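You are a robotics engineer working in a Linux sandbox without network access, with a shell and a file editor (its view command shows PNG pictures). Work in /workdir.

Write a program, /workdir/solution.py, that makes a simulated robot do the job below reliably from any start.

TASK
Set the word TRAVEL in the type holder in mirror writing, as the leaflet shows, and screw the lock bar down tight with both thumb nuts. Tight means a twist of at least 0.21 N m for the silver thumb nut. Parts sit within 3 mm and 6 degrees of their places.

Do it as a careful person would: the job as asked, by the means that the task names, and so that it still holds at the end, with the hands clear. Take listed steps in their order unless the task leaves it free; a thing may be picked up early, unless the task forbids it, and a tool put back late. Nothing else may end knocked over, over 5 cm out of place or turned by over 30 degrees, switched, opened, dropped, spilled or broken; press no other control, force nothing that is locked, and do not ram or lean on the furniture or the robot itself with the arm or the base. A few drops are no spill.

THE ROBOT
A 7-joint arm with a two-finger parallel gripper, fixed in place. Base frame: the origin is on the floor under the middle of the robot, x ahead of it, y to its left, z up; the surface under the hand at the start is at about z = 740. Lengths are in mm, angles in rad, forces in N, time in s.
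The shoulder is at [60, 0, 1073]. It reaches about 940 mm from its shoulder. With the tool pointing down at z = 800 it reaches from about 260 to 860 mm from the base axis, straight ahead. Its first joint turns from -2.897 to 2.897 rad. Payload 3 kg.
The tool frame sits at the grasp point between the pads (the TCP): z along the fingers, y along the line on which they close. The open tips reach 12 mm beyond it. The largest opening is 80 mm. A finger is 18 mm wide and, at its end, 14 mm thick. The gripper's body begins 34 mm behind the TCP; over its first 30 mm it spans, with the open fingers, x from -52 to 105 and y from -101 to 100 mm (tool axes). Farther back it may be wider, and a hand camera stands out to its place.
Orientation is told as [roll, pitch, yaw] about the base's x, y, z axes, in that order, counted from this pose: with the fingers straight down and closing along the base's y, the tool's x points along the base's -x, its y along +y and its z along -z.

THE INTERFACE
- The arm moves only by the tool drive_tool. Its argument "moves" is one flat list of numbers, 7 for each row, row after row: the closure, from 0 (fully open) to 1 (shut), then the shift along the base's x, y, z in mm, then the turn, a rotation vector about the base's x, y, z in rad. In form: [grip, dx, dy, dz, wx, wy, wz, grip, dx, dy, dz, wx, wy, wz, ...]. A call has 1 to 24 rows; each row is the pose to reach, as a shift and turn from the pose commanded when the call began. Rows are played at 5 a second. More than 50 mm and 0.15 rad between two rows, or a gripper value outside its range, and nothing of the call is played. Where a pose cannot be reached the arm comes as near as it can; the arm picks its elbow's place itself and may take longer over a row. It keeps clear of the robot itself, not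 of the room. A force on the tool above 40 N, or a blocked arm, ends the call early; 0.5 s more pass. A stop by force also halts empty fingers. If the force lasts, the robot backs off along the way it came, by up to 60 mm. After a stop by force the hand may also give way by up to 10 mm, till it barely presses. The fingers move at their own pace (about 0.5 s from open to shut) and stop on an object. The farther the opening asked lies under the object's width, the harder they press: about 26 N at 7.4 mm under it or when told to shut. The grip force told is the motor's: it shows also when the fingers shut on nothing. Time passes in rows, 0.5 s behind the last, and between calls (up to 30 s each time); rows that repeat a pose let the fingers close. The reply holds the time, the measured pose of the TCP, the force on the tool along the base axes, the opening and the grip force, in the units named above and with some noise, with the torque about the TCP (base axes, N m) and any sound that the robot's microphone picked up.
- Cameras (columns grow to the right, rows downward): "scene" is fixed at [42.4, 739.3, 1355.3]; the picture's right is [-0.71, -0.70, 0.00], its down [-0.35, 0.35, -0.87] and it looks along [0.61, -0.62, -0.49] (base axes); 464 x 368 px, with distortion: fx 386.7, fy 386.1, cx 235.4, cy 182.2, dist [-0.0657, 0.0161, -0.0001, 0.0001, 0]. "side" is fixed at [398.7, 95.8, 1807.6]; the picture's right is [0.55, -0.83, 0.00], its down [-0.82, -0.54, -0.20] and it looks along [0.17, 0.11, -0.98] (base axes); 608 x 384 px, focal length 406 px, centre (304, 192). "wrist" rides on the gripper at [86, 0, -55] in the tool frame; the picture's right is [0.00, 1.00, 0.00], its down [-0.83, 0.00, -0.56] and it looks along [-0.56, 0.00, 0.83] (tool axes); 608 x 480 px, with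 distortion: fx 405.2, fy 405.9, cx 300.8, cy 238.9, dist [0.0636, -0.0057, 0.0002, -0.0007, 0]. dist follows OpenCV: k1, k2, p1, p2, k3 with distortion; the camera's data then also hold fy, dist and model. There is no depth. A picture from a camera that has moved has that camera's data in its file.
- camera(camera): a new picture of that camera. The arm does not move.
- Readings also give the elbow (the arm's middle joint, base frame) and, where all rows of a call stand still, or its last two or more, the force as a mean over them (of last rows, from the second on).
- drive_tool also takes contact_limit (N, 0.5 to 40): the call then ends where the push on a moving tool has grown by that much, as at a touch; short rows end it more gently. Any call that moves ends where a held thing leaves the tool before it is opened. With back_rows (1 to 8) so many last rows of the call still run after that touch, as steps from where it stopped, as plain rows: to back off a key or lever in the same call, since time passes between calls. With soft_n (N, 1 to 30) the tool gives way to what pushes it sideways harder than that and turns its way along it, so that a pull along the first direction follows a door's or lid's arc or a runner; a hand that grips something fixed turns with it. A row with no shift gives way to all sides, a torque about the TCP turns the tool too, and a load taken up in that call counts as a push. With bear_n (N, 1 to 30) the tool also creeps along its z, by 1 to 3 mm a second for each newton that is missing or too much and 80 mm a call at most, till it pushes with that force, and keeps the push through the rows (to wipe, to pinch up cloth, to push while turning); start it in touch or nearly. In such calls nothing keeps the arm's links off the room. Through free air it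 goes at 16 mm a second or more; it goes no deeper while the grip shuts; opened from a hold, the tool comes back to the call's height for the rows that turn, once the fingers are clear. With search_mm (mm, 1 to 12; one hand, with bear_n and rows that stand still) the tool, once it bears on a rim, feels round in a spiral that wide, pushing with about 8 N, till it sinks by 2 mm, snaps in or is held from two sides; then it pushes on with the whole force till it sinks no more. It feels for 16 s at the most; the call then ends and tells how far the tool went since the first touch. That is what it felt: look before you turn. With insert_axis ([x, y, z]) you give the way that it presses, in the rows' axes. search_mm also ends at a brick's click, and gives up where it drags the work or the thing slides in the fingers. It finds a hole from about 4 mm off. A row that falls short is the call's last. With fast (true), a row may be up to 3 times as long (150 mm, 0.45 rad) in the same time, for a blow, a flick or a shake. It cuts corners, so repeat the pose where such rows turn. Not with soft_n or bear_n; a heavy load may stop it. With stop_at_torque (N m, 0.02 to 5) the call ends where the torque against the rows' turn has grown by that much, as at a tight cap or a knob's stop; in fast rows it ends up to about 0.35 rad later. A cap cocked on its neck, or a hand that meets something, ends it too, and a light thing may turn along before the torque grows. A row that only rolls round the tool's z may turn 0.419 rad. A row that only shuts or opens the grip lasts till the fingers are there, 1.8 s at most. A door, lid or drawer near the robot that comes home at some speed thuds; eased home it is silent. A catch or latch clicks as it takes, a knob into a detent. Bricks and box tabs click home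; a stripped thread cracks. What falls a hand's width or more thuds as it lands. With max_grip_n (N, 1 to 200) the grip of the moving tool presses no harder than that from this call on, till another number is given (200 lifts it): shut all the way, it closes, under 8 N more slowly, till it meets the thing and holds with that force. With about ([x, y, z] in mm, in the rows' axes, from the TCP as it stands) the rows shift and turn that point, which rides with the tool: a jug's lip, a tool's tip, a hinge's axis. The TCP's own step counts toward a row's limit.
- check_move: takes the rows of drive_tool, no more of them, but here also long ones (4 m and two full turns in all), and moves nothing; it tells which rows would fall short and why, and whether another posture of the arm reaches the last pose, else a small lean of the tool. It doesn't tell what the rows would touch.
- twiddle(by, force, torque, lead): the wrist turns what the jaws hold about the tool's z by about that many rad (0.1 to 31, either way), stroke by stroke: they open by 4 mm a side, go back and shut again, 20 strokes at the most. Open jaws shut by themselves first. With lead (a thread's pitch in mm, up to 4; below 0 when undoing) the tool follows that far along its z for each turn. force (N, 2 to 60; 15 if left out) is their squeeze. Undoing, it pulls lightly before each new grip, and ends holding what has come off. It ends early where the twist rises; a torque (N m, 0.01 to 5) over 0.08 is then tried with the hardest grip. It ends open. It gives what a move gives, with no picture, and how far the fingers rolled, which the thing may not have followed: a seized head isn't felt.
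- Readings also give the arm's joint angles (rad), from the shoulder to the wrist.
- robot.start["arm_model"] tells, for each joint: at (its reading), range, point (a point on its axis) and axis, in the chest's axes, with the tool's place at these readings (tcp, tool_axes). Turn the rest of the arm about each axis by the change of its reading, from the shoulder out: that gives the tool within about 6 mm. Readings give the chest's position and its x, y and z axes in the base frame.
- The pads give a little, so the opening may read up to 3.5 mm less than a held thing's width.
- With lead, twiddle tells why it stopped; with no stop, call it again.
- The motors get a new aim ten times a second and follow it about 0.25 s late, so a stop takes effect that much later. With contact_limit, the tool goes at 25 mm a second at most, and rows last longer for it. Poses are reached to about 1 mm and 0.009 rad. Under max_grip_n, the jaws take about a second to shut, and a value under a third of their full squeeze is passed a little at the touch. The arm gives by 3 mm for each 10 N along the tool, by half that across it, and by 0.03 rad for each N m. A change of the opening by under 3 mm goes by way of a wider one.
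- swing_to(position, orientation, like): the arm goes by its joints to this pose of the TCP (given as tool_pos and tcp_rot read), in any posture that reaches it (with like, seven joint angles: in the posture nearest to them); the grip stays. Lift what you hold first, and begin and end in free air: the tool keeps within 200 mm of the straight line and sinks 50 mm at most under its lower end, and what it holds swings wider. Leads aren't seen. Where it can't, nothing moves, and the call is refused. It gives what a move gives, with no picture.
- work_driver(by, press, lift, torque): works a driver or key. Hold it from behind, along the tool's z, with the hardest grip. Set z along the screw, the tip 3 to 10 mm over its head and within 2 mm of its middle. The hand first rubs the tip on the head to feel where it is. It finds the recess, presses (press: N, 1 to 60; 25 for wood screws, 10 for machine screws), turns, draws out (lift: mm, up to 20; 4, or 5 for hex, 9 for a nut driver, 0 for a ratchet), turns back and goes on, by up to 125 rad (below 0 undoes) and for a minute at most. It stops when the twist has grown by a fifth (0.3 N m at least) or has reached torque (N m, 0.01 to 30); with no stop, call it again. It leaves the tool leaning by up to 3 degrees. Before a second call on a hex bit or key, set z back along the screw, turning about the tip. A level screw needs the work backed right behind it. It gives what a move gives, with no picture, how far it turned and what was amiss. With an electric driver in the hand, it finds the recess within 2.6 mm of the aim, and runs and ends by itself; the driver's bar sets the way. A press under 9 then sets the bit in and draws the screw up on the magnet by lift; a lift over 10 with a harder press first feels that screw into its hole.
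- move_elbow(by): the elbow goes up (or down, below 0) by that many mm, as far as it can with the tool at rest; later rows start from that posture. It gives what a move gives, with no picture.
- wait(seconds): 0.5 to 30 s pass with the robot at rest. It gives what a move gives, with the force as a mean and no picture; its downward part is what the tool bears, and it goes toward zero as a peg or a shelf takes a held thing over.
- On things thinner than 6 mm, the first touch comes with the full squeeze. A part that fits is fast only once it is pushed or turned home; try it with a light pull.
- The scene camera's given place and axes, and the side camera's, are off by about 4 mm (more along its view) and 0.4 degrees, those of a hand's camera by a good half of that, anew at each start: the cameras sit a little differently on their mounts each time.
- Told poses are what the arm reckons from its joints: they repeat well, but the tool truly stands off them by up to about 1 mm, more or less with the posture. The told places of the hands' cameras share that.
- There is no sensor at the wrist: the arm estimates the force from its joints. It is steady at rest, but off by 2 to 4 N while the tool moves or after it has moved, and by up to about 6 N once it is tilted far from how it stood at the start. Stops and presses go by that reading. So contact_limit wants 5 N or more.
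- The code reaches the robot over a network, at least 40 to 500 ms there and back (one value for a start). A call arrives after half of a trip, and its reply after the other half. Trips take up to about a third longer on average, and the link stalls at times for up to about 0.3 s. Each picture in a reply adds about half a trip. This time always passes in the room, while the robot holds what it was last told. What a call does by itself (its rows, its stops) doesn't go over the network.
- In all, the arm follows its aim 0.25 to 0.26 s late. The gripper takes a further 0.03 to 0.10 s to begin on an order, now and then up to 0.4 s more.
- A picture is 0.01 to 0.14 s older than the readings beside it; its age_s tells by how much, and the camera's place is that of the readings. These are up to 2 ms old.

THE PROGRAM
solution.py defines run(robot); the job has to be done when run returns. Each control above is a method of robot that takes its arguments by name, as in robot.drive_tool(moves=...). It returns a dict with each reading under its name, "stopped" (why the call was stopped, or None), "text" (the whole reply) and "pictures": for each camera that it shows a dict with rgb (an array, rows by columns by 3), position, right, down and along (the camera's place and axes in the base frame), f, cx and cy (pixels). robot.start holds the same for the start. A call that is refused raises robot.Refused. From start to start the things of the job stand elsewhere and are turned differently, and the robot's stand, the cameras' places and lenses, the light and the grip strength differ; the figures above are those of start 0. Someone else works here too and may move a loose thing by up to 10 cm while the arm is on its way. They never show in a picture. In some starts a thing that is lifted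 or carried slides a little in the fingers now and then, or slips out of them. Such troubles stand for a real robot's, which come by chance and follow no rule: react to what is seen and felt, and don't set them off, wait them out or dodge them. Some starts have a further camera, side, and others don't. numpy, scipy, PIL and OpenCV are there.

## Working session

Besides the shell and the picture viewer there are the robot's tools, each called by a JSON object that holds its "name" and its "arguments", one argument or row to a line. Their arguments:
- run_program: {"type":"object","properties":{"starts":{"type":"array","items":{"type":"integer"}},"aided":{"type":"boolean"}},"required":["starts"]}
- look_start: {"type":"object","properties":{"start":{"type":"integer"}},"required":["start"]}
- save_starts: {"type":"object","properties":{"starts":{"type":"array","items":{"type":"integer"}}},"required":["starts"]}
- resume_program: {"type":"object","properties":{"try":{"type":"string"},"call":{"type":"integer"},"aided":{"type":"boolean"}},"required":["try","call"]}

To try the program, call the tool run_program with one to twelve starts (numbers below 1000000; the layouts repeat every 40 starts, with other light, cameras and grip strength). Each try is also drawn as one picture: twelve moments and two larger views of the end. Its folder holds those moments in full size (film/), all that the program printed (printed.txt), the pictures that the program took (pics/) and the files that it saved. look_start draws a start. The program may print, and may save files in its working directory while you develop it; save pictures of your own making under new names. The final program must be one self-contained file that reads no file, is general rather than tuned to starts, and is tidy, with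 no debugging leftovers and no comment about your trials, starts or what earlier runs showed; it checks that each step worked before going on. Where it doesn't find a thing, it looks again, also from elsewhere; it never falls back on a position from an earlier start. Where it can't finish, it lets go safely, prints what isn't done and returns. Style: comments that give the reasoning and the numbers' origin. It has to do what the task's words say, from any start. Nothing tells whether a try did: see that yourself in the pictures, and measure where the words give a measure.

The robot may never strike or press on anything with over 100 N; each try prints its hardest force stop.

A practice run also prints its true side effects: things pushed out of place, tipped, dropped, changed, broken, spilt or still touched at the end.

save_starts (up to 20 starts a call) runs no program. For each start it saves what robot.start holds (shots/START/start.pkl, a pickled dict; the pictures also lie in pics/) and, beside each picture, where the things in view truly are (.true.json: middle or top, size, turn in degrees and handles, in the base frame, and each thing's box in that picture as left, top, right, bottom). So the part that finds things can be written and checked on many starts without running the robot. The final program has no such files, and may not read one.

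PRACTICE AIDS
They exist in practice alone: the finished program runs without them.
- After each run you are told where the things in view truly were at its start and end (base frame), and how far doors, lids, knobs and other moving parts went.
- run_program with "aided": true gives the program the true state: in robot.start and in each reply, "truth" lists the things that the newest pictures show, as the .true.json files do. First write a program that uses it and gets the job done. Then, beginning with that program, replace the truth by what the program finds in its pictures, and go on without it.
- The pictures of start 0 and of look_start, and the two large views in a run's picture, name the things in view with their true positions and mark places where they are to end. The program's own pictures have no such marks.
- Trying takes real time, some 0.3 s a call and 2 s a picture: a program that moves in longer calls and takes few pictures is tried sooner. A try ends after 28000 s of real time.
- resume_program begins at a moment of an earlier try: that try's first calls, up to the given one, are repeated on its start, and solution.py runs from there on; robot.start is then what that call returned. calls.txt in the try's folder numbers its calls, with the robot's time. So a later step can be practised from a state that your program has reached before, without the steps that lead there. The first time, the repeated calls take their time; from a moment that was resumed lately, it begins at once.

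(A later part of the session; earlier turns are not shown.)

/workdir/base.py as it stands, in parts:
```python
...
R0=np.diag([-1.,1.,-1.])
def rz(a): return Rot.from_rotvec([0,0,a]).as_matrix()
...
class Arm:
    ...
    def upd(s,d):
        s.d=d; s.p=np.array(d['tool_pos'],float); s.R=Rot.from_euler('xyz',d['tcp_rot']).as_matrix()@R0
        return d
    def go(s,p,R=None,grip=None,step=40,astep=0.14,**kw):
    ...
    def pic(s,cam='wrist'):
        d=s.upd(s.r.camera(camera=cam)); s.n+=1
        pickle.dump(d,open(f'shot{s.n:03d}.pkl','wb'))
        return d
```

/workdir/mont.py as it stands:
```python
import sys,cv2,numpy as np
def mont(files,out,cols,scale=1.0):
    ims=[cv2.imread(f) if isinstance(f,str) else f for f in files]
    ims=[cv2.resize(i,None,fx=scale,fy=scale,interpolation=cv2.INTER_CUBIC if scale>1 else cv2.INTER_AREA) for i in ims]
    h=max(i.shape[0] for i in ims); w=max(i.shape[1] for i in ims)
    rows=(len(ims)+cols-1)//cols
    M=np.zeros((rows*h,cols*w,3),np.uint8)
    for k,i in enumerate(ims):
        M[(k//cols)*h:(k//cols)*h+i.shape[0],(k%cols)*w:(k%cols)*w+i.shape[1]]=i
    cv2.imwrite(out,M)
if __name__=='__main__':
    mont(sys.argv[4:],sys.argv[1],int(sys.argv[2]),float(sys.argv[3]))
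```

{"name": "run_program", "arguments": {
  "starts": [0],
  "aided": true
}}

```text
start 0: the program crashed; ended at 4 s after 2 calls; force stops 0; side effects: none; picture: runs/003_start0/film.png
truly, at the start (base frame, mm): brass letter v type middle [478.0, 125.0, 750.0], turned 176.0 degrees; brass letter e type middle [794.0, 444.0, 769.0], turned -8.0 degrees; brass letter t type middle [710.0, 503.0, 769.0], turned -132.0 degrees; brass letter a type middle [792.0, 250.0, 769.0], turned -177.0 degrees; brass letter l type middle [710.0, -46.0, 769.0], turned -63.0 degrees; brass letter r type middle [754.0, 71.0, 769.0], turned -175.0 degrees; lock bar middle [725.0, 220.0, 765.0], turned -90.0 degrees; silver thumb nut middle [716.0, 372.0, 757.0], turned 150.0 degrees; silver thumb nut middle [786.0, -2.0, 757.0], turned -173.0 degrees; pink t-shirt middle [438.0, -475.0, 763.0], its own corners (two of the hem, then the upper outer ends) [[494.0, -523.0, 775.0], [342.0, -525.0, 742.0], [424.0, -379.0, 741.0], [513.0, -506.0, 767.0]], the middle of its top edge [504.0, -520.0, 742.0], 25% lying open
truly, at the end (base frame, mm): brass letter v type middle [478.0, 125.0, 750.0], turned 176.0 degrees; brass letter e type middle [794.0, 444.0, 769.0], turned -8.0 degrees; brass letter t type middle [710.0, 503.0, 769.0], turned -132.0 degrees; brass letter a type middle [792.0, 250.0, 769.0], turned -177.0 degrees; brass letter l type middle [710.0, -46.0, 769.0], turned -63.0 degrees; brass letter r type middle [754.0, 71.0, 769.0], turned -175.0 degrees; lock bar middle [725.0, 220.0, 765.0], turned -90.0 degrees; silver thumb nut middle [716.0, 372.0, 757.0], turned 150.0 degrees; silver thumb nut middle [786.0, -2.0, 757.0], turned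 -173.0 degrees; type holder middle [615.0, 220.0, 776.0], turned -90.0 degrees; green project board middle [655.0, 220.0, 751.0], turned -90.0 degrees; brass letter f type middle [655.0, 30.0, 769.0], turned -90.0 degrees; brass letter k type middle [585.0, 470.0, 769.0], turned -90.0 degrees; journal title leaflet middle [917.0, 186.0, 873.0], turned -90.0 degrees
0.0, 788.0]}, {'name': 'brass letter l type', 'centre': [710.0, -46.0, 769.0], 'size': [20.0, 20.0, 38.0], 'yaw': -63.0, 'tilt': 0, 'foot_top_z': [750.0, 788.0]}, {'name': 'brass letter r type', 'centre': [754.0, 71.0, 769.0], 'size': [20.0, 20.0, 38.0], 'yaw': -175.0, 'tilt': 0, 'foot_top_z': [750.0, 788.0]}, {'name': 'lock bar', 'centre': [725.0, 220.0, 765.0], 'size': [230.0, 34.0, 6.0], 'yaw': -90.0, 'tilt': 0, 'foot_top_z': [762.0, 768.0]}, {'name': 'silver thumb nut', 'centre': [716.0, 372.0, 757.0], 'size': [28.0, 28.0, 14.0], 'yaw': 150.0, 'tilt': 0, 'foot_top_z': [750.0, 764.0]}, {'name': 'silver thumb nut', 'centre': [786.0, -2.0, 757.0], 'size': [28.0, 28.0, 14.0], 'yaw': -173.0, 'tilt': 0, 'foot_top_z': [750.0, 764.0]}, {'name': 'pink t-shirt', 'centre': [438.0, -475.0, 763.0], 'corners': [[337.0, -519.0, 748.0], [493.0, -542.0, 742.0], [513.0, -423.0, 748.0], [413.0, -370.0, 743.0]], 'top_z': 810.0, 'own_corners': [[494.0, -523.0, 775.0], [342.0, -525.0, 742.0], [424.0, -379.0, 741.0], [513.0, -506.0, 767.0]], 'lies_open': 0.25, 'neck': [504.0, -520.0, 742.0]}]
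time: 4.0
tool_pos: [599.8, 218.7, 1001.2]
tcp_rot: [0.002, 0.0, 0.0]
ft_force: [-0.5, 1.2, -1.6]
torque: [-0.15, 0.22, 0.17]
gripper_width: 80.0
grasp_force: 0.0
joint angles: [0.586, 0.18, -0.209, 2.032, 0.049, 0.935, 0.353]
elbow: [183.0, 61.0, 1370.0]
joints allow a turn about the tool's z of: [1.745, -4.014]
chest position: [-0.1, 0.2, 1072.9]
chest axes: [[1.0, 0.0, 0.0], [0.0, 1.0, 0.0], [0.0, 0.0, 1.0]] dict_keys(['stopped', 'text', 'time', 'tool_pos', 'tcp_rot', 'ft_force', 'torque', 'gripper_width', 'grasp_force', 'joint angles', 'elbow', "joints allow a turn about the tool's z of", 'chest position', 'chest axes', 'truth', 'pictures']) dict_keys([])
Traceback (most recent call last):
  File "solution.py", line 35, in run
    d=a.go([600,220,1000]); print(d['text'], d.keys(), d['pictures'].keys()); a.pic()
                                                                              ~~~~~^^
  File "solution.py", line 29, in pic
    d=s.upd(s.r.camera(camera=cam)); s.n+=1
  File "solution.py", line 11, in upd
    s.d=d; s.p=np.array(d['tool_pos'],float); s.R=Rot.from_euler('xyz',d['tcp_rot']).as_matrix()@R0
                        ~^^^^^^^^^^^^
KeyError: 'tool_pos'
```

```bash
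cd /workdir; sed -i 's/d=s.upd(s.r.camera(camera=cam)); s.n+=1/d=s.r.camera(camera=cam); s.n+=1; d["last"]=s.d/' base.py solution.py
```

```text
(no output)
```

{"name": "run_program", "arguments": {
  "starts": [0],
  "aided": true
}}

```text
start 0: the program ran to its end; ended at 41 s after 36 calls; force stops 0; side effects: none; picture: runs/004_start0/film.png
truly, at the start (base frame, mm): brass letter v type middle [478.0, 125.0, 750.0], turned 176.0 degrees; brass letter e type middle [794.0, 444.0, 769.0], turned -8.0 degrees; brass letter t type middle [710.0, 503.0, 769.0], turned -132.0 degrees; brass letter a type middle [792.0, 250.0, 769.0], turned -177.0 degrees; brass letter l type middle [710.0, -46.0, 769.0], turned -63.0 degrees; brass letter r type middle [754.0, 71.0, 769.0], turned -175.0 degrees; lock bar middle [725.0, 220.0, 765.0], turned -90.0 degrees; silver thumb nut middle [716.0, 372.0, 757.0], turned 150.0 degrees; silver thumb nut middle [786.0, -2.0, 757.0], turned -173.0 degrees; pink t-shirt middle [438.0, -475.0, 763.0], its own corners (two of the hem, then the upper outer ends) [[494.0, -523.0, 775.0], [342.0, -525.0, 742.0], [424.0, -379.0, 741.0], [513.0, -506.0, 767.0]], the middle of its top edge [504.0, -520.0, 742.0], 25% lying open
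truly, at the end (base frame, mm): brass letter v type middle [478.0, 125.0, 750.0], turned 176.0 degrees; brass letter e type middle [794.0, 444.0, 769.0], turned -8.0 degrees; brass letter t type middle [710.0, 503.0, 769.0], turned -132.0 degrees; brass letter a type middle [792.0, 250.0, 769.0], turned -177.0 degrees; brass letter l type middle [710.0, -46.0, 769.0], turned -63.0 degrees; brass letter r type middle [754.0, 71.0, 769.0], turned -175.0 degrees; lock bar middle [725.0, 220.0, 765.0], turned -90.0 degrees; silver thumb nut middle [716.0, 372.0, 757.0], turned 150.0 degrees; silver thumb nut middle [786.0, -2.0, 757.0], turned -173.0 degrees; brass letter f type middle [655.0, 30.0, 769.0], turned -90.0 degrees; type holder middle [615.0, 220.0, 776.0], turned -90.0 degrees; green project board middle [655.0, 220.0, 751.0], turned -90.0 degrees; journal title leaflet middle [917.0, 186.0, 873.0], turned -90.0 degrees; brass letter k type middle [585.0, 470.0, 769.0], turned -90.0 degrees
h: 80.0
grasp_force: 0.1
joint angles: [0.693, 0.78, -0.316, 1.436, 0.054, 0.595, 0.463]
elbow: [290.2, 158.1, 1243.0]
joints allow a turn about the tool's z of: [1.92, -4.538]
chest position: [-0.1, 0.1, 1072.9]
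chest axes: [[1.0, 0.0001, 0.0], [-0.0001, 1.0, 0.0], [0.0, 0.0, 1.0]]
taken
[{'name': 'brass letter v type', 'centre': [478.0, 125.0, 750.0], 'size': [20.0, 20.0, 38.0], 'yaw': 176.0, 'tilt': 91, 'foot_top_z': [740.0, 760.0]}, {'name': 'brass letter e type', 'centre': [794.0, 444.0, 769.0], 'size': [20.0, 20.0, 38.0], 'yaw': -8.0, 'tilt': 0, 'foot_top_z': [750.0, 788.0]}, {'name': 'brass letter t type', 'centre': [710.0, 503.0, 769.0], 'size': [20.0, 20.0, 38.0], 'yaw': -132.0, 'tilt': 0, 'foot_top_z': [750.0, 788.0]}, {'name': 'brass letter a type', 'centre': [792.0, 250.0, 769.0], 'size': [20.0, 20.0, 38.0], 'yaw': -177.0, 'tilt': 0, 'foot_top_z': [750.0, 788.0]}, {'name': 'brass letter l type', 'centre': [710.0, -46.0, 769.0], 'size': [20.0, 20.0, 38.0], 'yaw': -63.0, 'tilt': 0, 'foot_top_z': [750.0, 788.0]}, {'name': 'brass letter r type', 'centre': [754.0, 71.0, 769.0], 'size': [20.0, 20.0, 38.0], 'yaw': -175.0, 'tilt': 0, 'foot_top_z': [750.0, 788.0]}, {'name': 'lock bar', 'centre': [725.0, 220.0, 765.0], 'size': [230.0, 34.0, 6.0], 'yaw': -90.0, 'tilt': 0, 'foot_top_z': [762.0, 768.0]}, {'name': 'silver thumb nut', 'centre': [716.0, 372.0, 757.0], 'size': [28.0, 28.0, 14.0], 'yaw': 150.0, 'tilt': 0, 'foot_top_z': [750.0, 764.0]}, {'name': 'silver thumb nut', 'centre': [786.0, -2.0, 757.0], 'size': [28.0, 28.0, 14.0], 'yaw': -173.0, 'tilt': 0, 'foot_top_z': [750.0, 764.0]}, {'name': 'brass letter f type', 'centre': [655.0, 30.0, 769.0], 'size': [20.0, 20.0, 38.0], 'yaw': -90.0, 'tilt': 0, 'foot_top_z': [750.0, 788.0]}, {'name': 'type holder', 'centre': [615.0, 220.0, 776.0], 'size': [240.0, 70.0, 52.0], 'yaw': -90.0, 'tilt': 0, 'foot_top_z': [750.0, 802.0]}, {'name': 'green project board', 'centre': [655.0, 220.0, 751.0], 'size': [680.0, 280.0, 22.0], 'yaw': -90.0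, 'tilt': 0, 'foot_top_z': [740.0, 762.0]}, {'name': 'journal title leaflet', 'centre': [917.0, 186.0, 873.0], 'size': [420.0, 193.0, 265.0], 'yaw': -90.0, 'tilt': 0, 'foot_top_z': [740.0, 1005.0]}, {'name': 'brass letter k type', 'centre': [585.0, 470.0, 769.0], 'size': [20.0, 20.0, 38.0], 'yaw': -90.0, 'tilt': 0, 'foot_top_z': [750.0, 788.0]}]
would fall short: row 1, 2 (row 1: the arm is stretched; short by 105.0 mm and 0.0 rad; another posture of the arm reaches the last pose)
```

```bash
cd /workdir; ls runs/004_start0 runs/004_start0/pics; cat runs/004_start0/calls.txt | cut -c1-150 | head -20; python3 - <<'E'
import pickle,cv2
from mont import mont
ims=[pickle.load(open(f'runs/004_start0/shot{i:03d}.pkl','rb'))['pictures']['wrist']['rgb'][::-1,::-1,::-1] for i in range(1,18)]
mont(ims[1:7],'v/a.png',3,1.0)
mont(ims[7:13],'v/b.png',3,1.0)
mont(ims[13:]+ims[:1],'v/c.png',3,1.0)
d=pickle.load(open(f'runs/004_start0/shot001.pkl','rb'))
print({k:v for k,v in d['pictures']['wrist'].items() if k!='rgb'}, d.keys())
E
```

```text
runs/004_start0:
calls.txt
film
film.png
pics
printed.txt
shot001.pkl
shot002.pkl
shot003.pkl
shot004.pkl
shot005.pkl
shot006.pkl
shot007.pkl
shot008.pkl
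shot009.pkl
shot010.pkl
shot011.pkl
shot012.pkl
shot013.pkl
shot014.pkl
shot015.pkl
shot016.pkl
shot017.pkl
solution.py

runs/004_start0/pics:
000_scene.json
000_scene.png
000_side.json
000_side.png
000_wrist.json
000_wrist.png
002_wrist.json
002_wrist.png
005_wrist.json
005_wrist.png
007_wrist.json
007_wrist.png
009_wrist.json
009_wrist.png
012_wrist.json
012_wrist.png
014_wrist.json
014_wrist.png
016_wrist.json
016_wrist.png
019_wrist.json
019_wrist.png
021_wrist.json
021_wrist.png
023_wrist.json
023_wrist.png
026_wrist.json
026_wrist.png
028_wrist.json
028_wrist.png
030_wrist.json
030_wrist.png
033_wrist.json
033_wrist.png
035_wrist.json
035_wrist.png
037_wrist.json
037_wrist.png
041_wrist.json
041_wrist.png
1 4.0 s drive_tool
2 4.2 s camera
3 6.9 s drive_tool
4 7.1 s camera
5 8.6 s drive_tool
6 8.8 s camera
7 10.9 s drive_tool
8 11.2 s camera
9 13.1 s drive_tool
10 13.3 s camera
11 14.8 s drive_tool
12 14.9 s camera
13 16.4 s drive_tool
14 16.6 s camera
15 18.3 s drive_tool
16 18.5 s camera
17 19.9 s drive_tool
18 20.1 s camera
19 22.1 s drive_tool
20 22.4 s camera
{'position': array([ 514.7,  218.3, 1055.2]), 'right': array([-1.0e-04,  1.0e+00,  1.1e-03]), 'down': array([ 8.273e-01, -5.000e-04,  5.617e-01]), 'along': array([ 0.5617,  0.0009, -0.8273]), 'f': 405.2, 'cx': 300.8, 'cy': 238.9, 'fy': 405.9, 'dist': array([ 0.0636, -0.0057,  0.0002, -0.0007,  0.    ]), 'model': 'radial', 'age_s': 0.063} dict_keys(['stopped', 'text', 'taken', 'truth', 'pictures', 'last'])
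```

View /workdir/v/a.png

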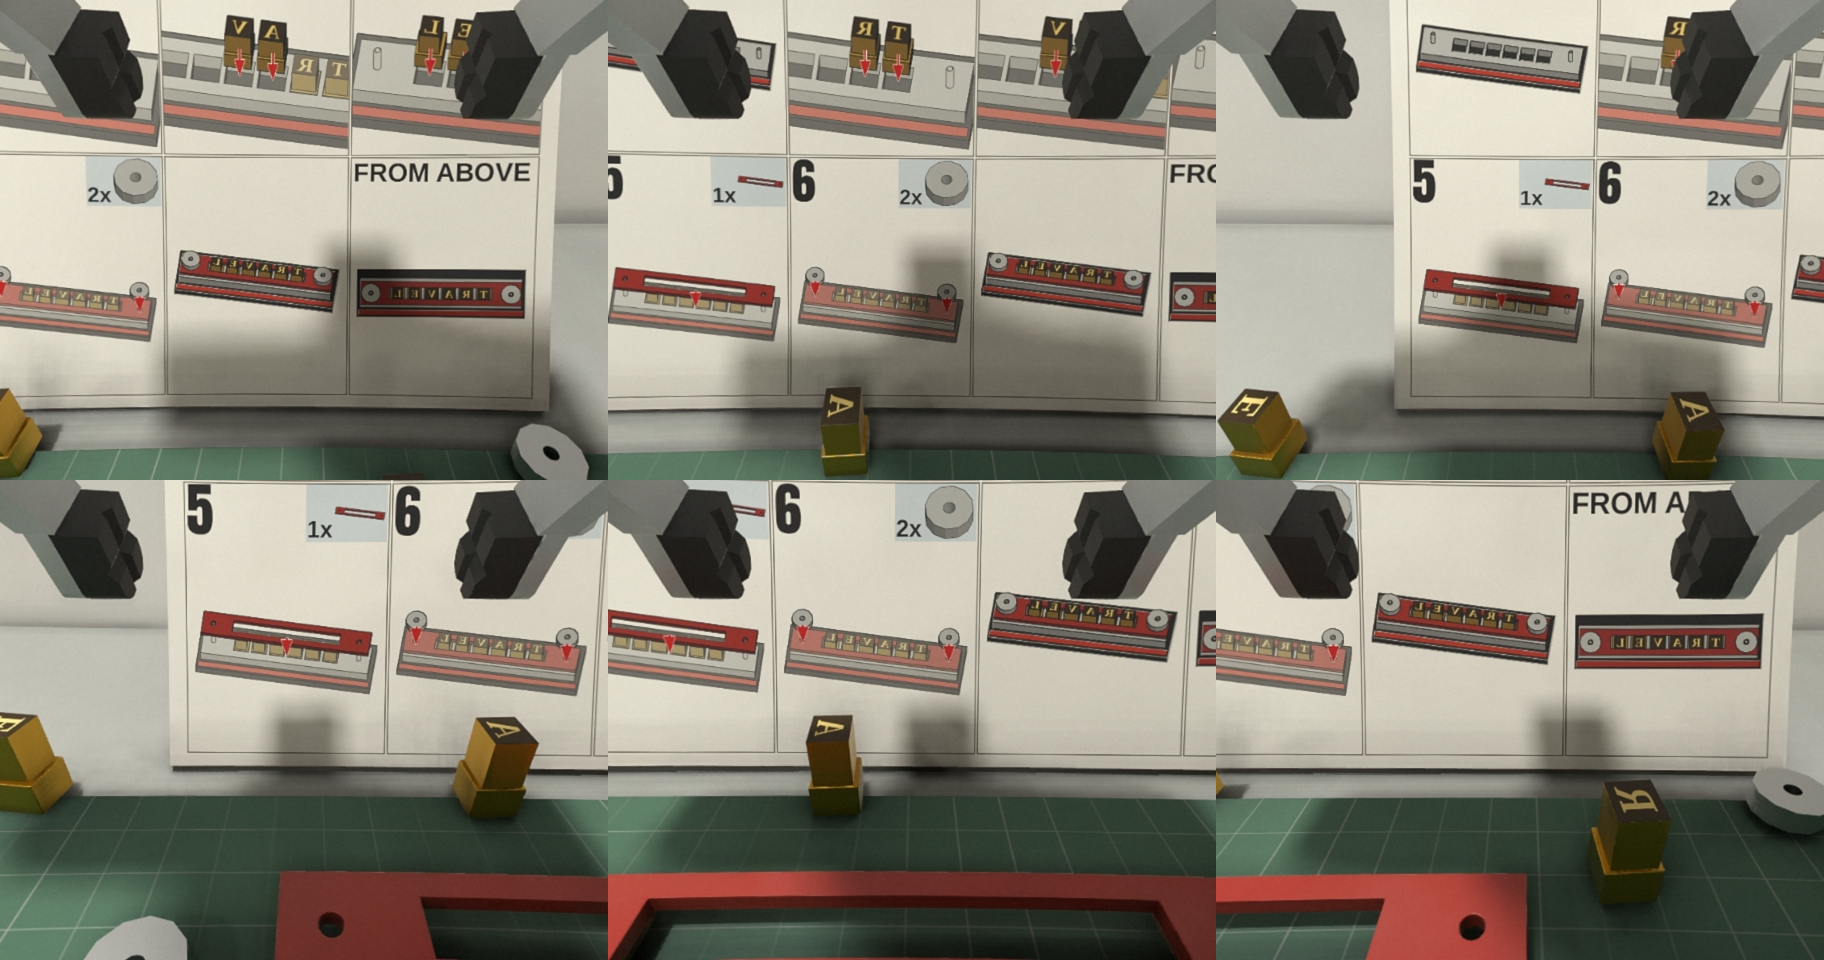

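View /workdir/v/b.png

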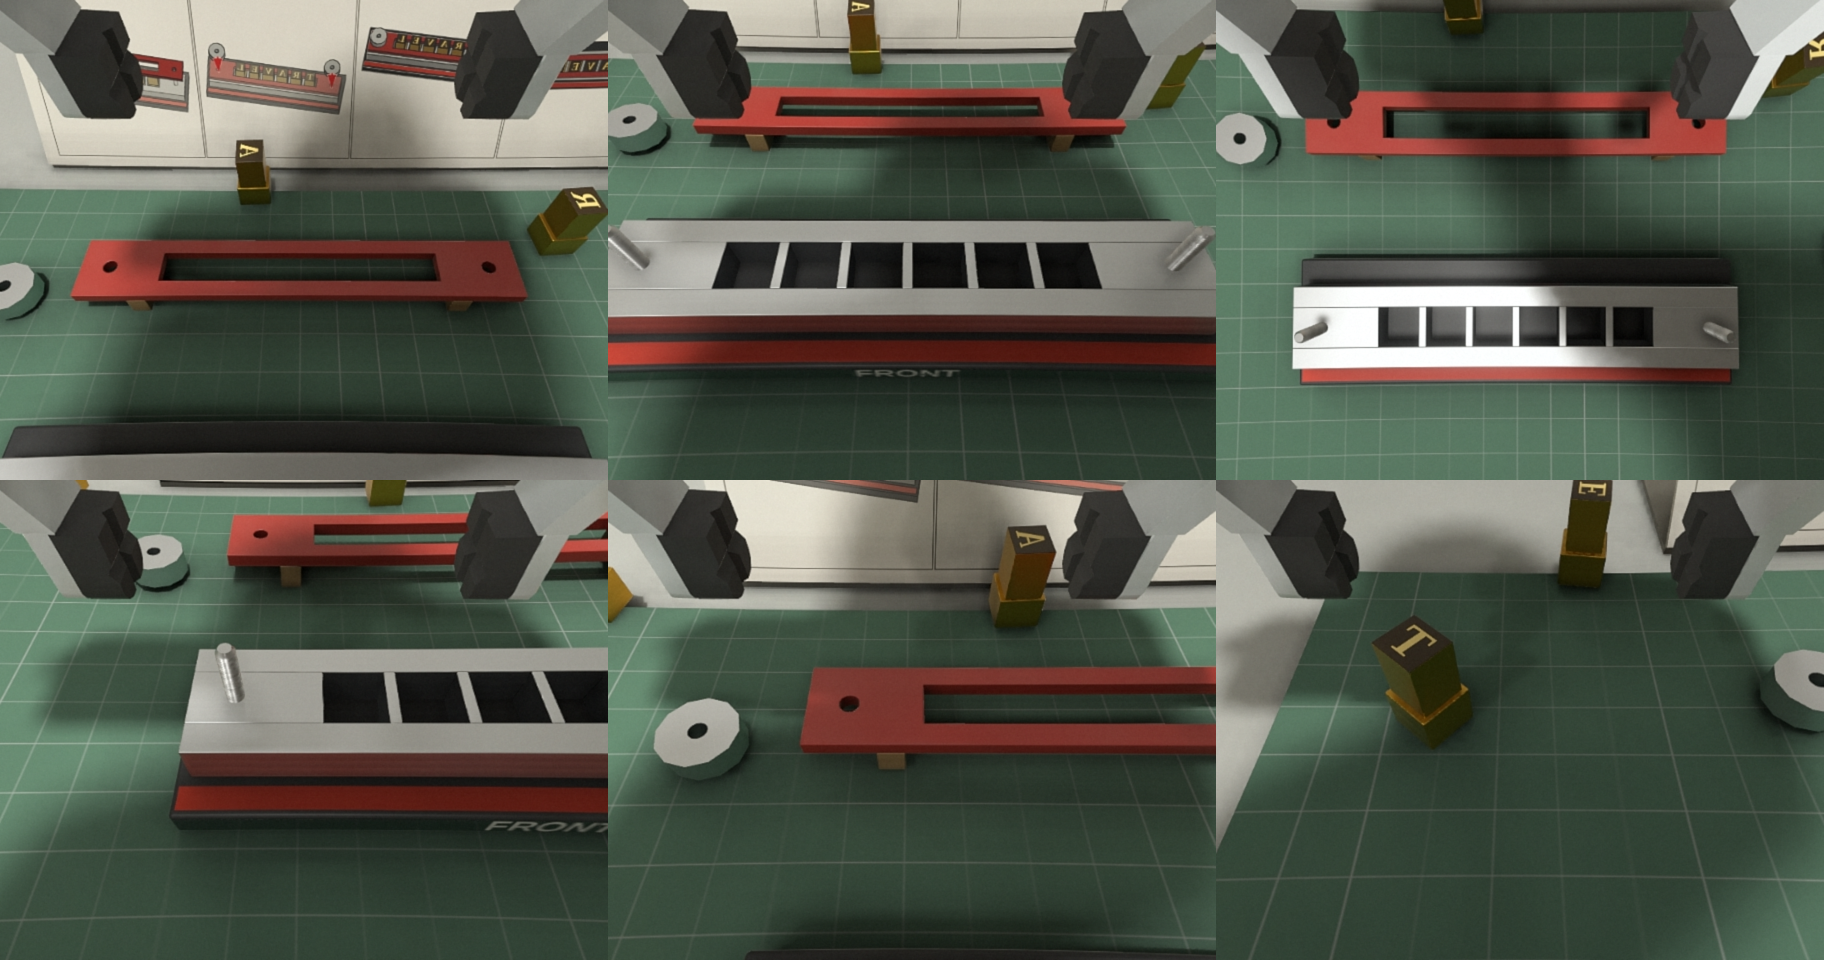

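View /workdir/v/c.png

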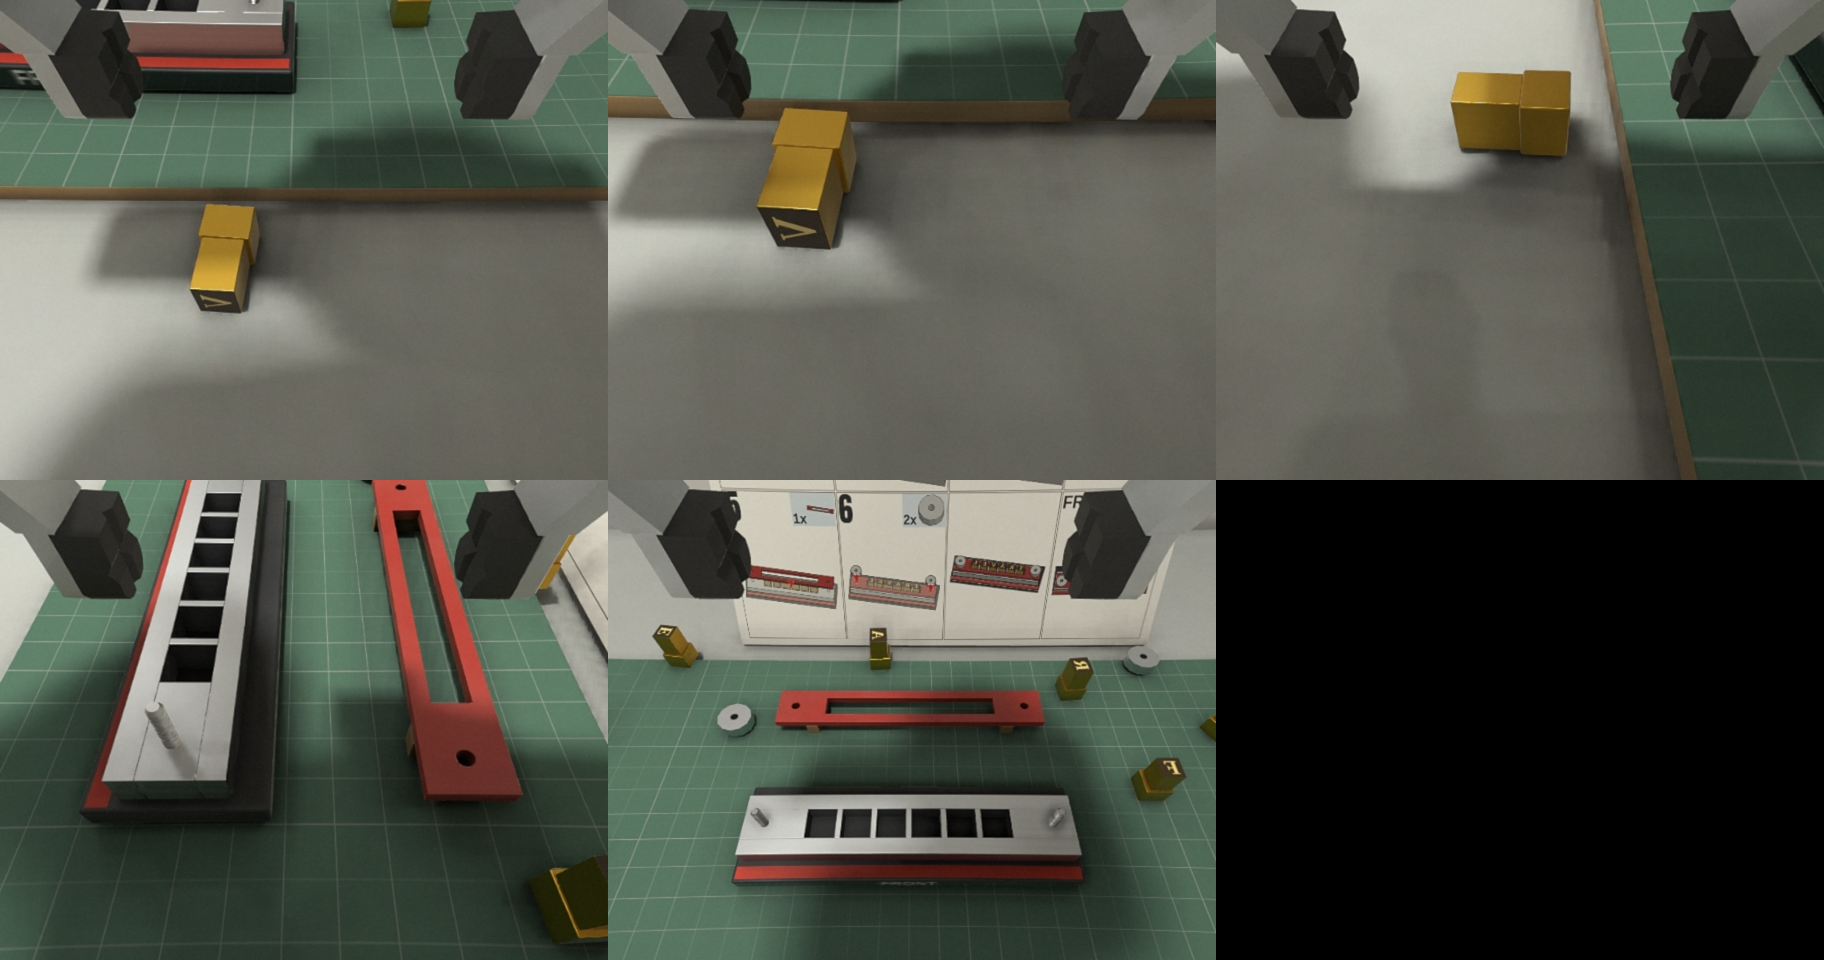

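View /workdir/runs/004_start0/film.png

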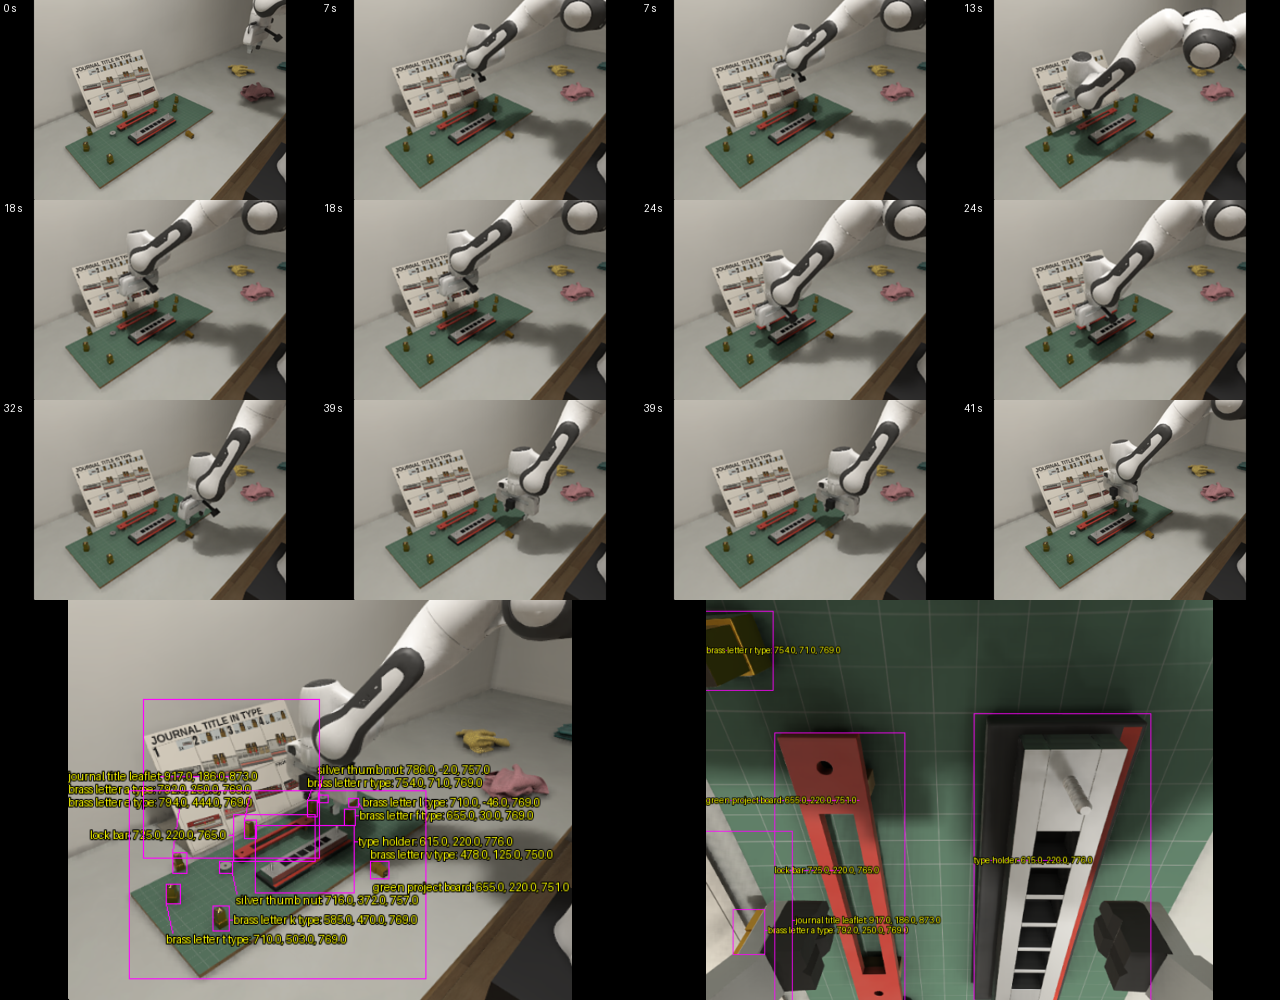

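```bash
cd /workdir; python3 - <<'E'
import pickle,cv2
from mont import mont
D=[pickle.load(open(f'runs/004_start0/shot{i:03d}.pkl','rb')) for i in range(1,18)]
for i,d in enumerate(D): print(i+1,d['last']['tool_pos'],d['last']['tcp_rot'],d['last']['joint angles'],d['last']['text'][:100].split('time')[0],d['last']['stopped'])
im=lambda i:D[i-1]['pictures']['wrist']['rgb'][::-1,::-1,::-1]
mont([im(13)[120:280,130:290],im(15)[100:260,120:280],im(16)[30:190,215:375],im(12)[180:340,20:180],im(11)[140:300,160:320],im(12)[0:160,0:160]],'v/a.png',3,3.0)
E
ls runs/004_start0/film; head -c 1500 runs/004_start0/printed.txt | tail -c 10; grep -n -i "short" runs/004_start0/printed.txt | cut -c1-300
```

```text
1 [599.8, 218.7, 1001.2] [0.002, 0.0, 0.0] [0.586, 0.18, -0.209, 2.032, 0.049, 0.935, 0.353]  None
2 [779.7, 111.0, 930.1] [0.002, -0.396, 0.001] [0.401, 0.571, -0.262, 1.792, 0.159, 0.408, 0.073]  None
3 [780.4, 220.2, 930.4] [-0.005, -0.4, 0.002] [0.578, 0.651, -0.307, 1.665, 0.089, 0.475, 0.293]  None
4 [780.7, 328.7, 930.3] [-0.002, -0.4, 0.003] [0.693, 0.78, -0.316, 1.436, 0.054, 0.595, 0.463]  None
5 [759.9, 329.9, 860.1] [-0.002, -0.4, 0.002] [0.731, 0.846, -0.33, 1.527, 0.089, 0.45, 0.475]  None
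6 [759.8, 221.0, 859.8] [0.002, -0.401, 0.003] [0.572, 0.724, -0.278, 1.747, 0.106, 0.316, 0.297]  None
7 [760.0, 110.7, 860.8] [0.0, -0.401, 0.005] [0.353, 0.648, -0.192, 1.871, 0.134, 0.241, 0.093]  None
8 [699.5, 219.9, 900.8] [0.0, -0.005, 0.0] [0.483, 0.585, -0.175, 1.696, 0.122, 0.867, 0.258]  None
9 [620.4, 220.1, 860.0] [0.0, -0.007, 0.0] [0.534, 0.461, -0.162, 2.03, 0.115, 0.653, 0.298]  None
10 [700.1, 219.4, 900.5] [0.002, 0.59, 0.0] [0.309, 1.112, -0.075, 0.719, 0.22, 1.881, 0.262]  None
11 [620.3, 299.6, 830.3] [0.003, 0.003, 0.0] [0.648, 0.602, -0.164, 1.88, 0.155, 0.674, 0.389]  None
12 [725.0, 300.0, 830.1] [0.003, 0.007, 0.002] [0.539, 0.866, -0.154, 1.396, 0.157, 0.895, 0.34]  None
13 [711.5, 474.1, 817.6] [0.0, -0.002, -0.002] [0.654, 1.412, -0.101, 0.415, 0.101, 1.314, 0.613]  None
14 [478.6, 95.6, 832.4] [0.0, -0.005, 0.0] [0.443, 0.164, -0.201, 2.632, 0.093, 0.346, 0.159]  None
15 [479.5, 95.9, 786.7] [-0.002, 0.0, -0.002] [0.426, 0.316, -0.159, 2.599, 0.201, 0.236, 0.08]  None
16 [479.4, 96.1, 787.6] [0.003, 0.001, 1.572] [0.045, 0.311, 0.141, 2.599, -0.188, 0.243, -1.206]  None
17 [662.0, 130.7, 852.2] [0.005, 0.002, 1.569] [0.058, 0.513, 0.161, 1.962, -0.126, 0.681, -1.272]  None
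00_0s.png
01_7s.png
02_7s.png
03_13s.png
04_18s.png
05_18s.png
06_24s.png
07_24s.png
08_32s.png
09_39s.png
10_39s.png
11_41s.png
0]], 'top_52:would fall short: row 1, 2 (row 1: the arm is stretched; short by 105.0 mm and 0.0 rad; another posture of the arm reaches the last pose)
```

View /workdir/v/a.png

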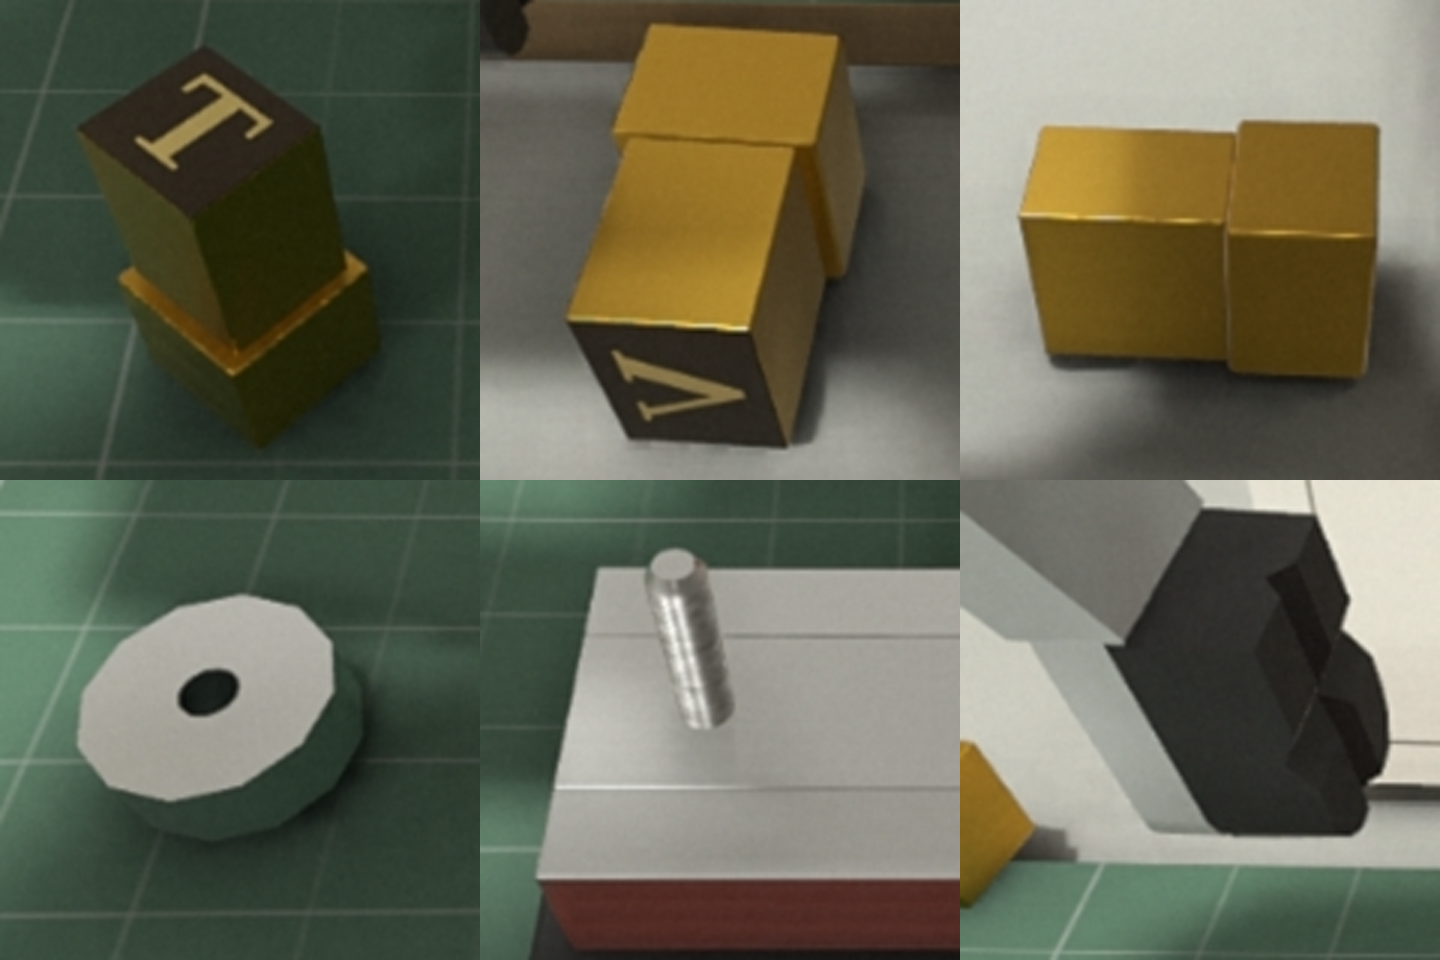

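```bash
cd /workdir; cat > geo0.py <<'E'
import pickle,cv2,numpy as np
from mont import mont
D=[pickle.load(open(f'runs/004_start0/shot{i:03d}.pkl','rb')) for i in range(1,18)]
def P(i): return D[i-1]['pictures']['wrist']
def proj(p,X):
    R=np.array([p['right'],p['down'],p['along']]); c=(X-p['position'])@R.T
    x=c[...,0]/c[...,2]; y=c[...,1]/c[...,2]; k1,k2,p1,p2,k3=p['dist']; r=x*x+y*y; g=1+k1*r+k2*r*r
    return np.stack([p['f']*(x*g+2*p1*x*y+p2*(r+2*x*x))+p['cx'],p['fy']*(y*g+p1*(r+2*y*y)+2*p2*x*y)+p['cy']],-1)
def rect(i,z,x0,x1,y0,y1,s=6):
    xs=np.arange(x1,x0,-1/s); ys=np.arange(y1,y0,-1/s)
    X=np.stack(np.broadcast_arrays(xs[:,None],ys[None],z),-1)
    uv=proj(P(i),X).astype(np.float32)
    im=cv2.remap(P(i)['rgb'],uv[...,0],uv[...,1],cv2.INTER_CUBIC)[...,::-1].copy()
    for y in range(y0,y1,10): cv2.line(im,(int((y1-y)*s),0),(int((y1-y)*s),8),(0,255,255))
    for x in range(x0,x1,10): cv2.line(im,(0,int((x1-x)*s)),(8,int((x1-x)*s)),(0,255,255))
    return im
if __name__=='__main__':
    mont([rect(10,778,570,660,90,350),rect(9,778,570,660,90,350),rect(10,768,700,750,90,350)],'v/a.png',1,0.8)
E
python3 geo0.py
```

```text
(no output)
```

View /workdir/v/a.png

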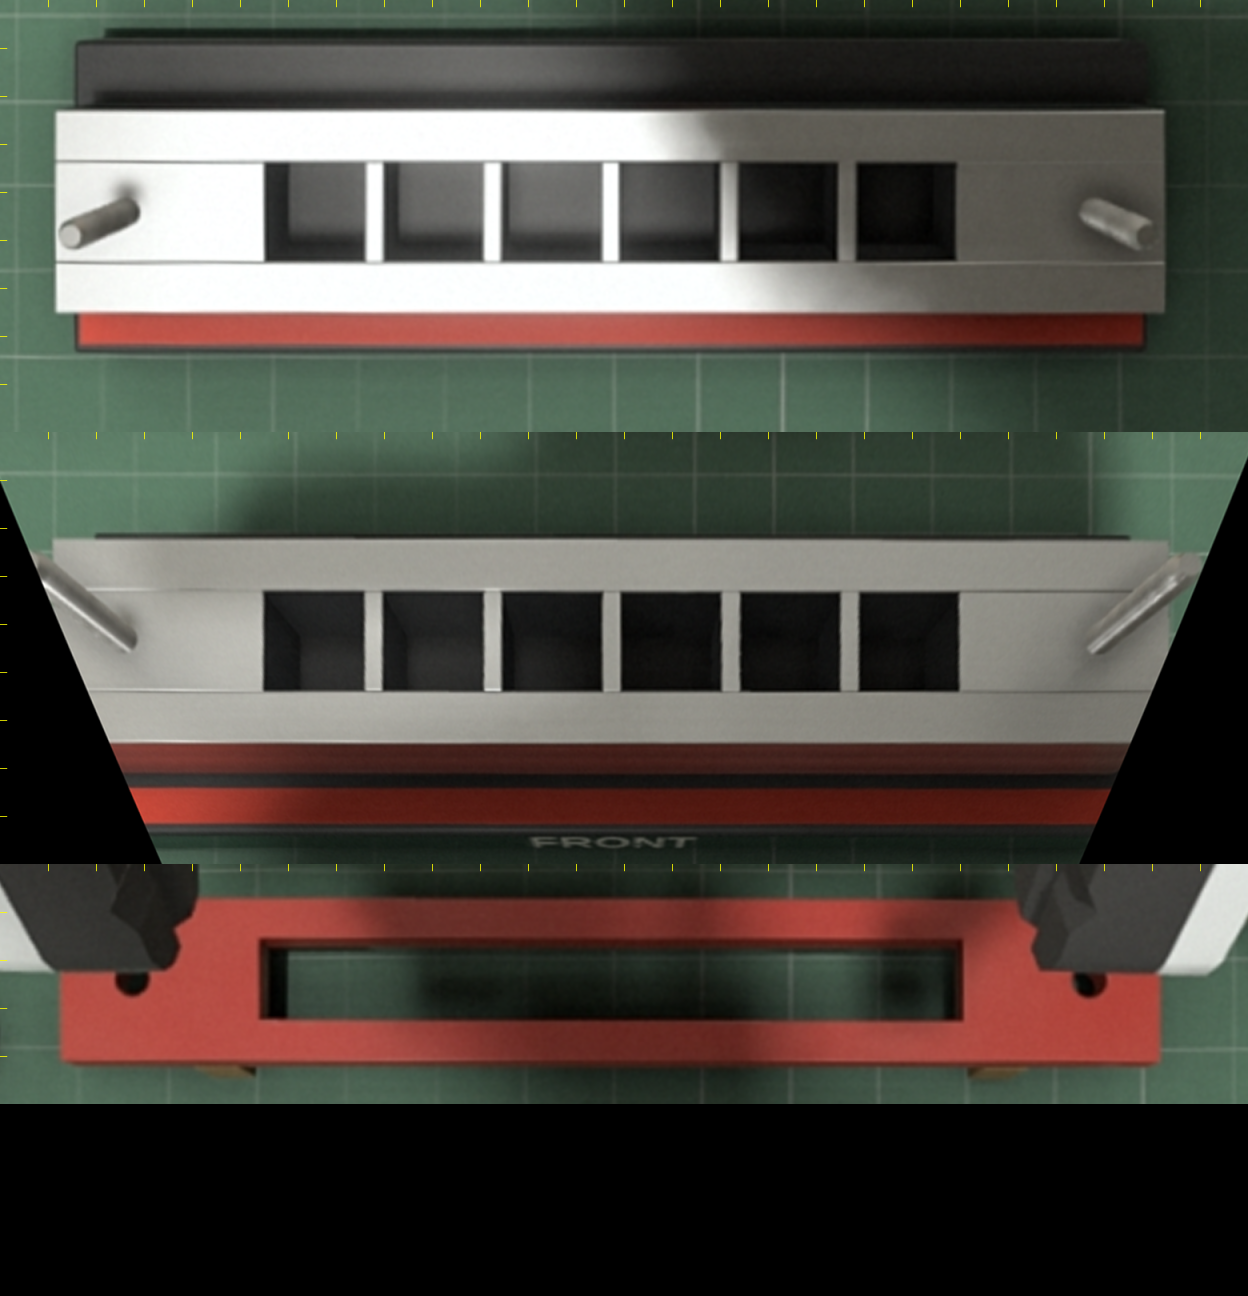

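```bash
cd /workdir; cat base.py > solution.py; cat >> solution.py <<'E'
def run(robot):
    a=Arm(robot)
    c=robot.start['pictures']['scene']
    p=c['position']+420*c['along']+70*c['down']
    z=c['down']; y=-c['along']; R=np.array([np.cross(y,z),y,z]).T
    R=Rot.from_matrix(R).as_matrix()
    a.go([450,200,1100])
    for ang,g in ((0,0),(-np.pi/2,0),(-np.pi/2,0.8),(-np.pi,0.8)):
        d=a.go(p,R@rz(ang),grip=g); a.upd(robot.wait(seconds=0.5)); print(a.d['text']); a.pic('scene')
    a.go([450,200,1000],rz(1.2)@R0,grip=0)
    a.go([430,-150,900],R0,grip=0)
    for g in (0,0.25,0.5,0.625,0.8,1.0):
        d=a.upd(robot.drive_tool(moves=[g,0,0,0,0,0,0]*2)); print(g,d['gripper_width'],d['grasp_force']); a.pic()
    a.grip=0.5
    for tgt in ([600,200,850],[500,100,850],[650,300,830]):
        tgt=np.array(tgt,float)
        a.go(tgt,rz(1.57)@R0)
        for k in range(5):
            e=tgt-a.p; w=Rot.from_matrix(a.cR@a.R.T).as_rotvec()
            print(k,e.round(2),w.round(4),a.d['ft_force'],a.d['time'])
            a.upd(robot.drive_tool(moves=[float(x) for x in [0.5,*e,*w]]))
        for k in range(4):
            a.upd(robot.drive_tool(moves=[0.5,0,0,-2,0,0,0,0.5,0,0,-4,0,0,0],contact_limit=6)); print('down',a.p-tgt,a.d['tcp_rot'],a.d['ft_force'],a.d['stopped'])
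        a.upd(robot.wait(seconds=2));print('wait',a.p-tgt,a.d['tcp_rot'],a.d['ft_force'])
        a.cp=a.p.copy()
E
```

```text
(no output)
```

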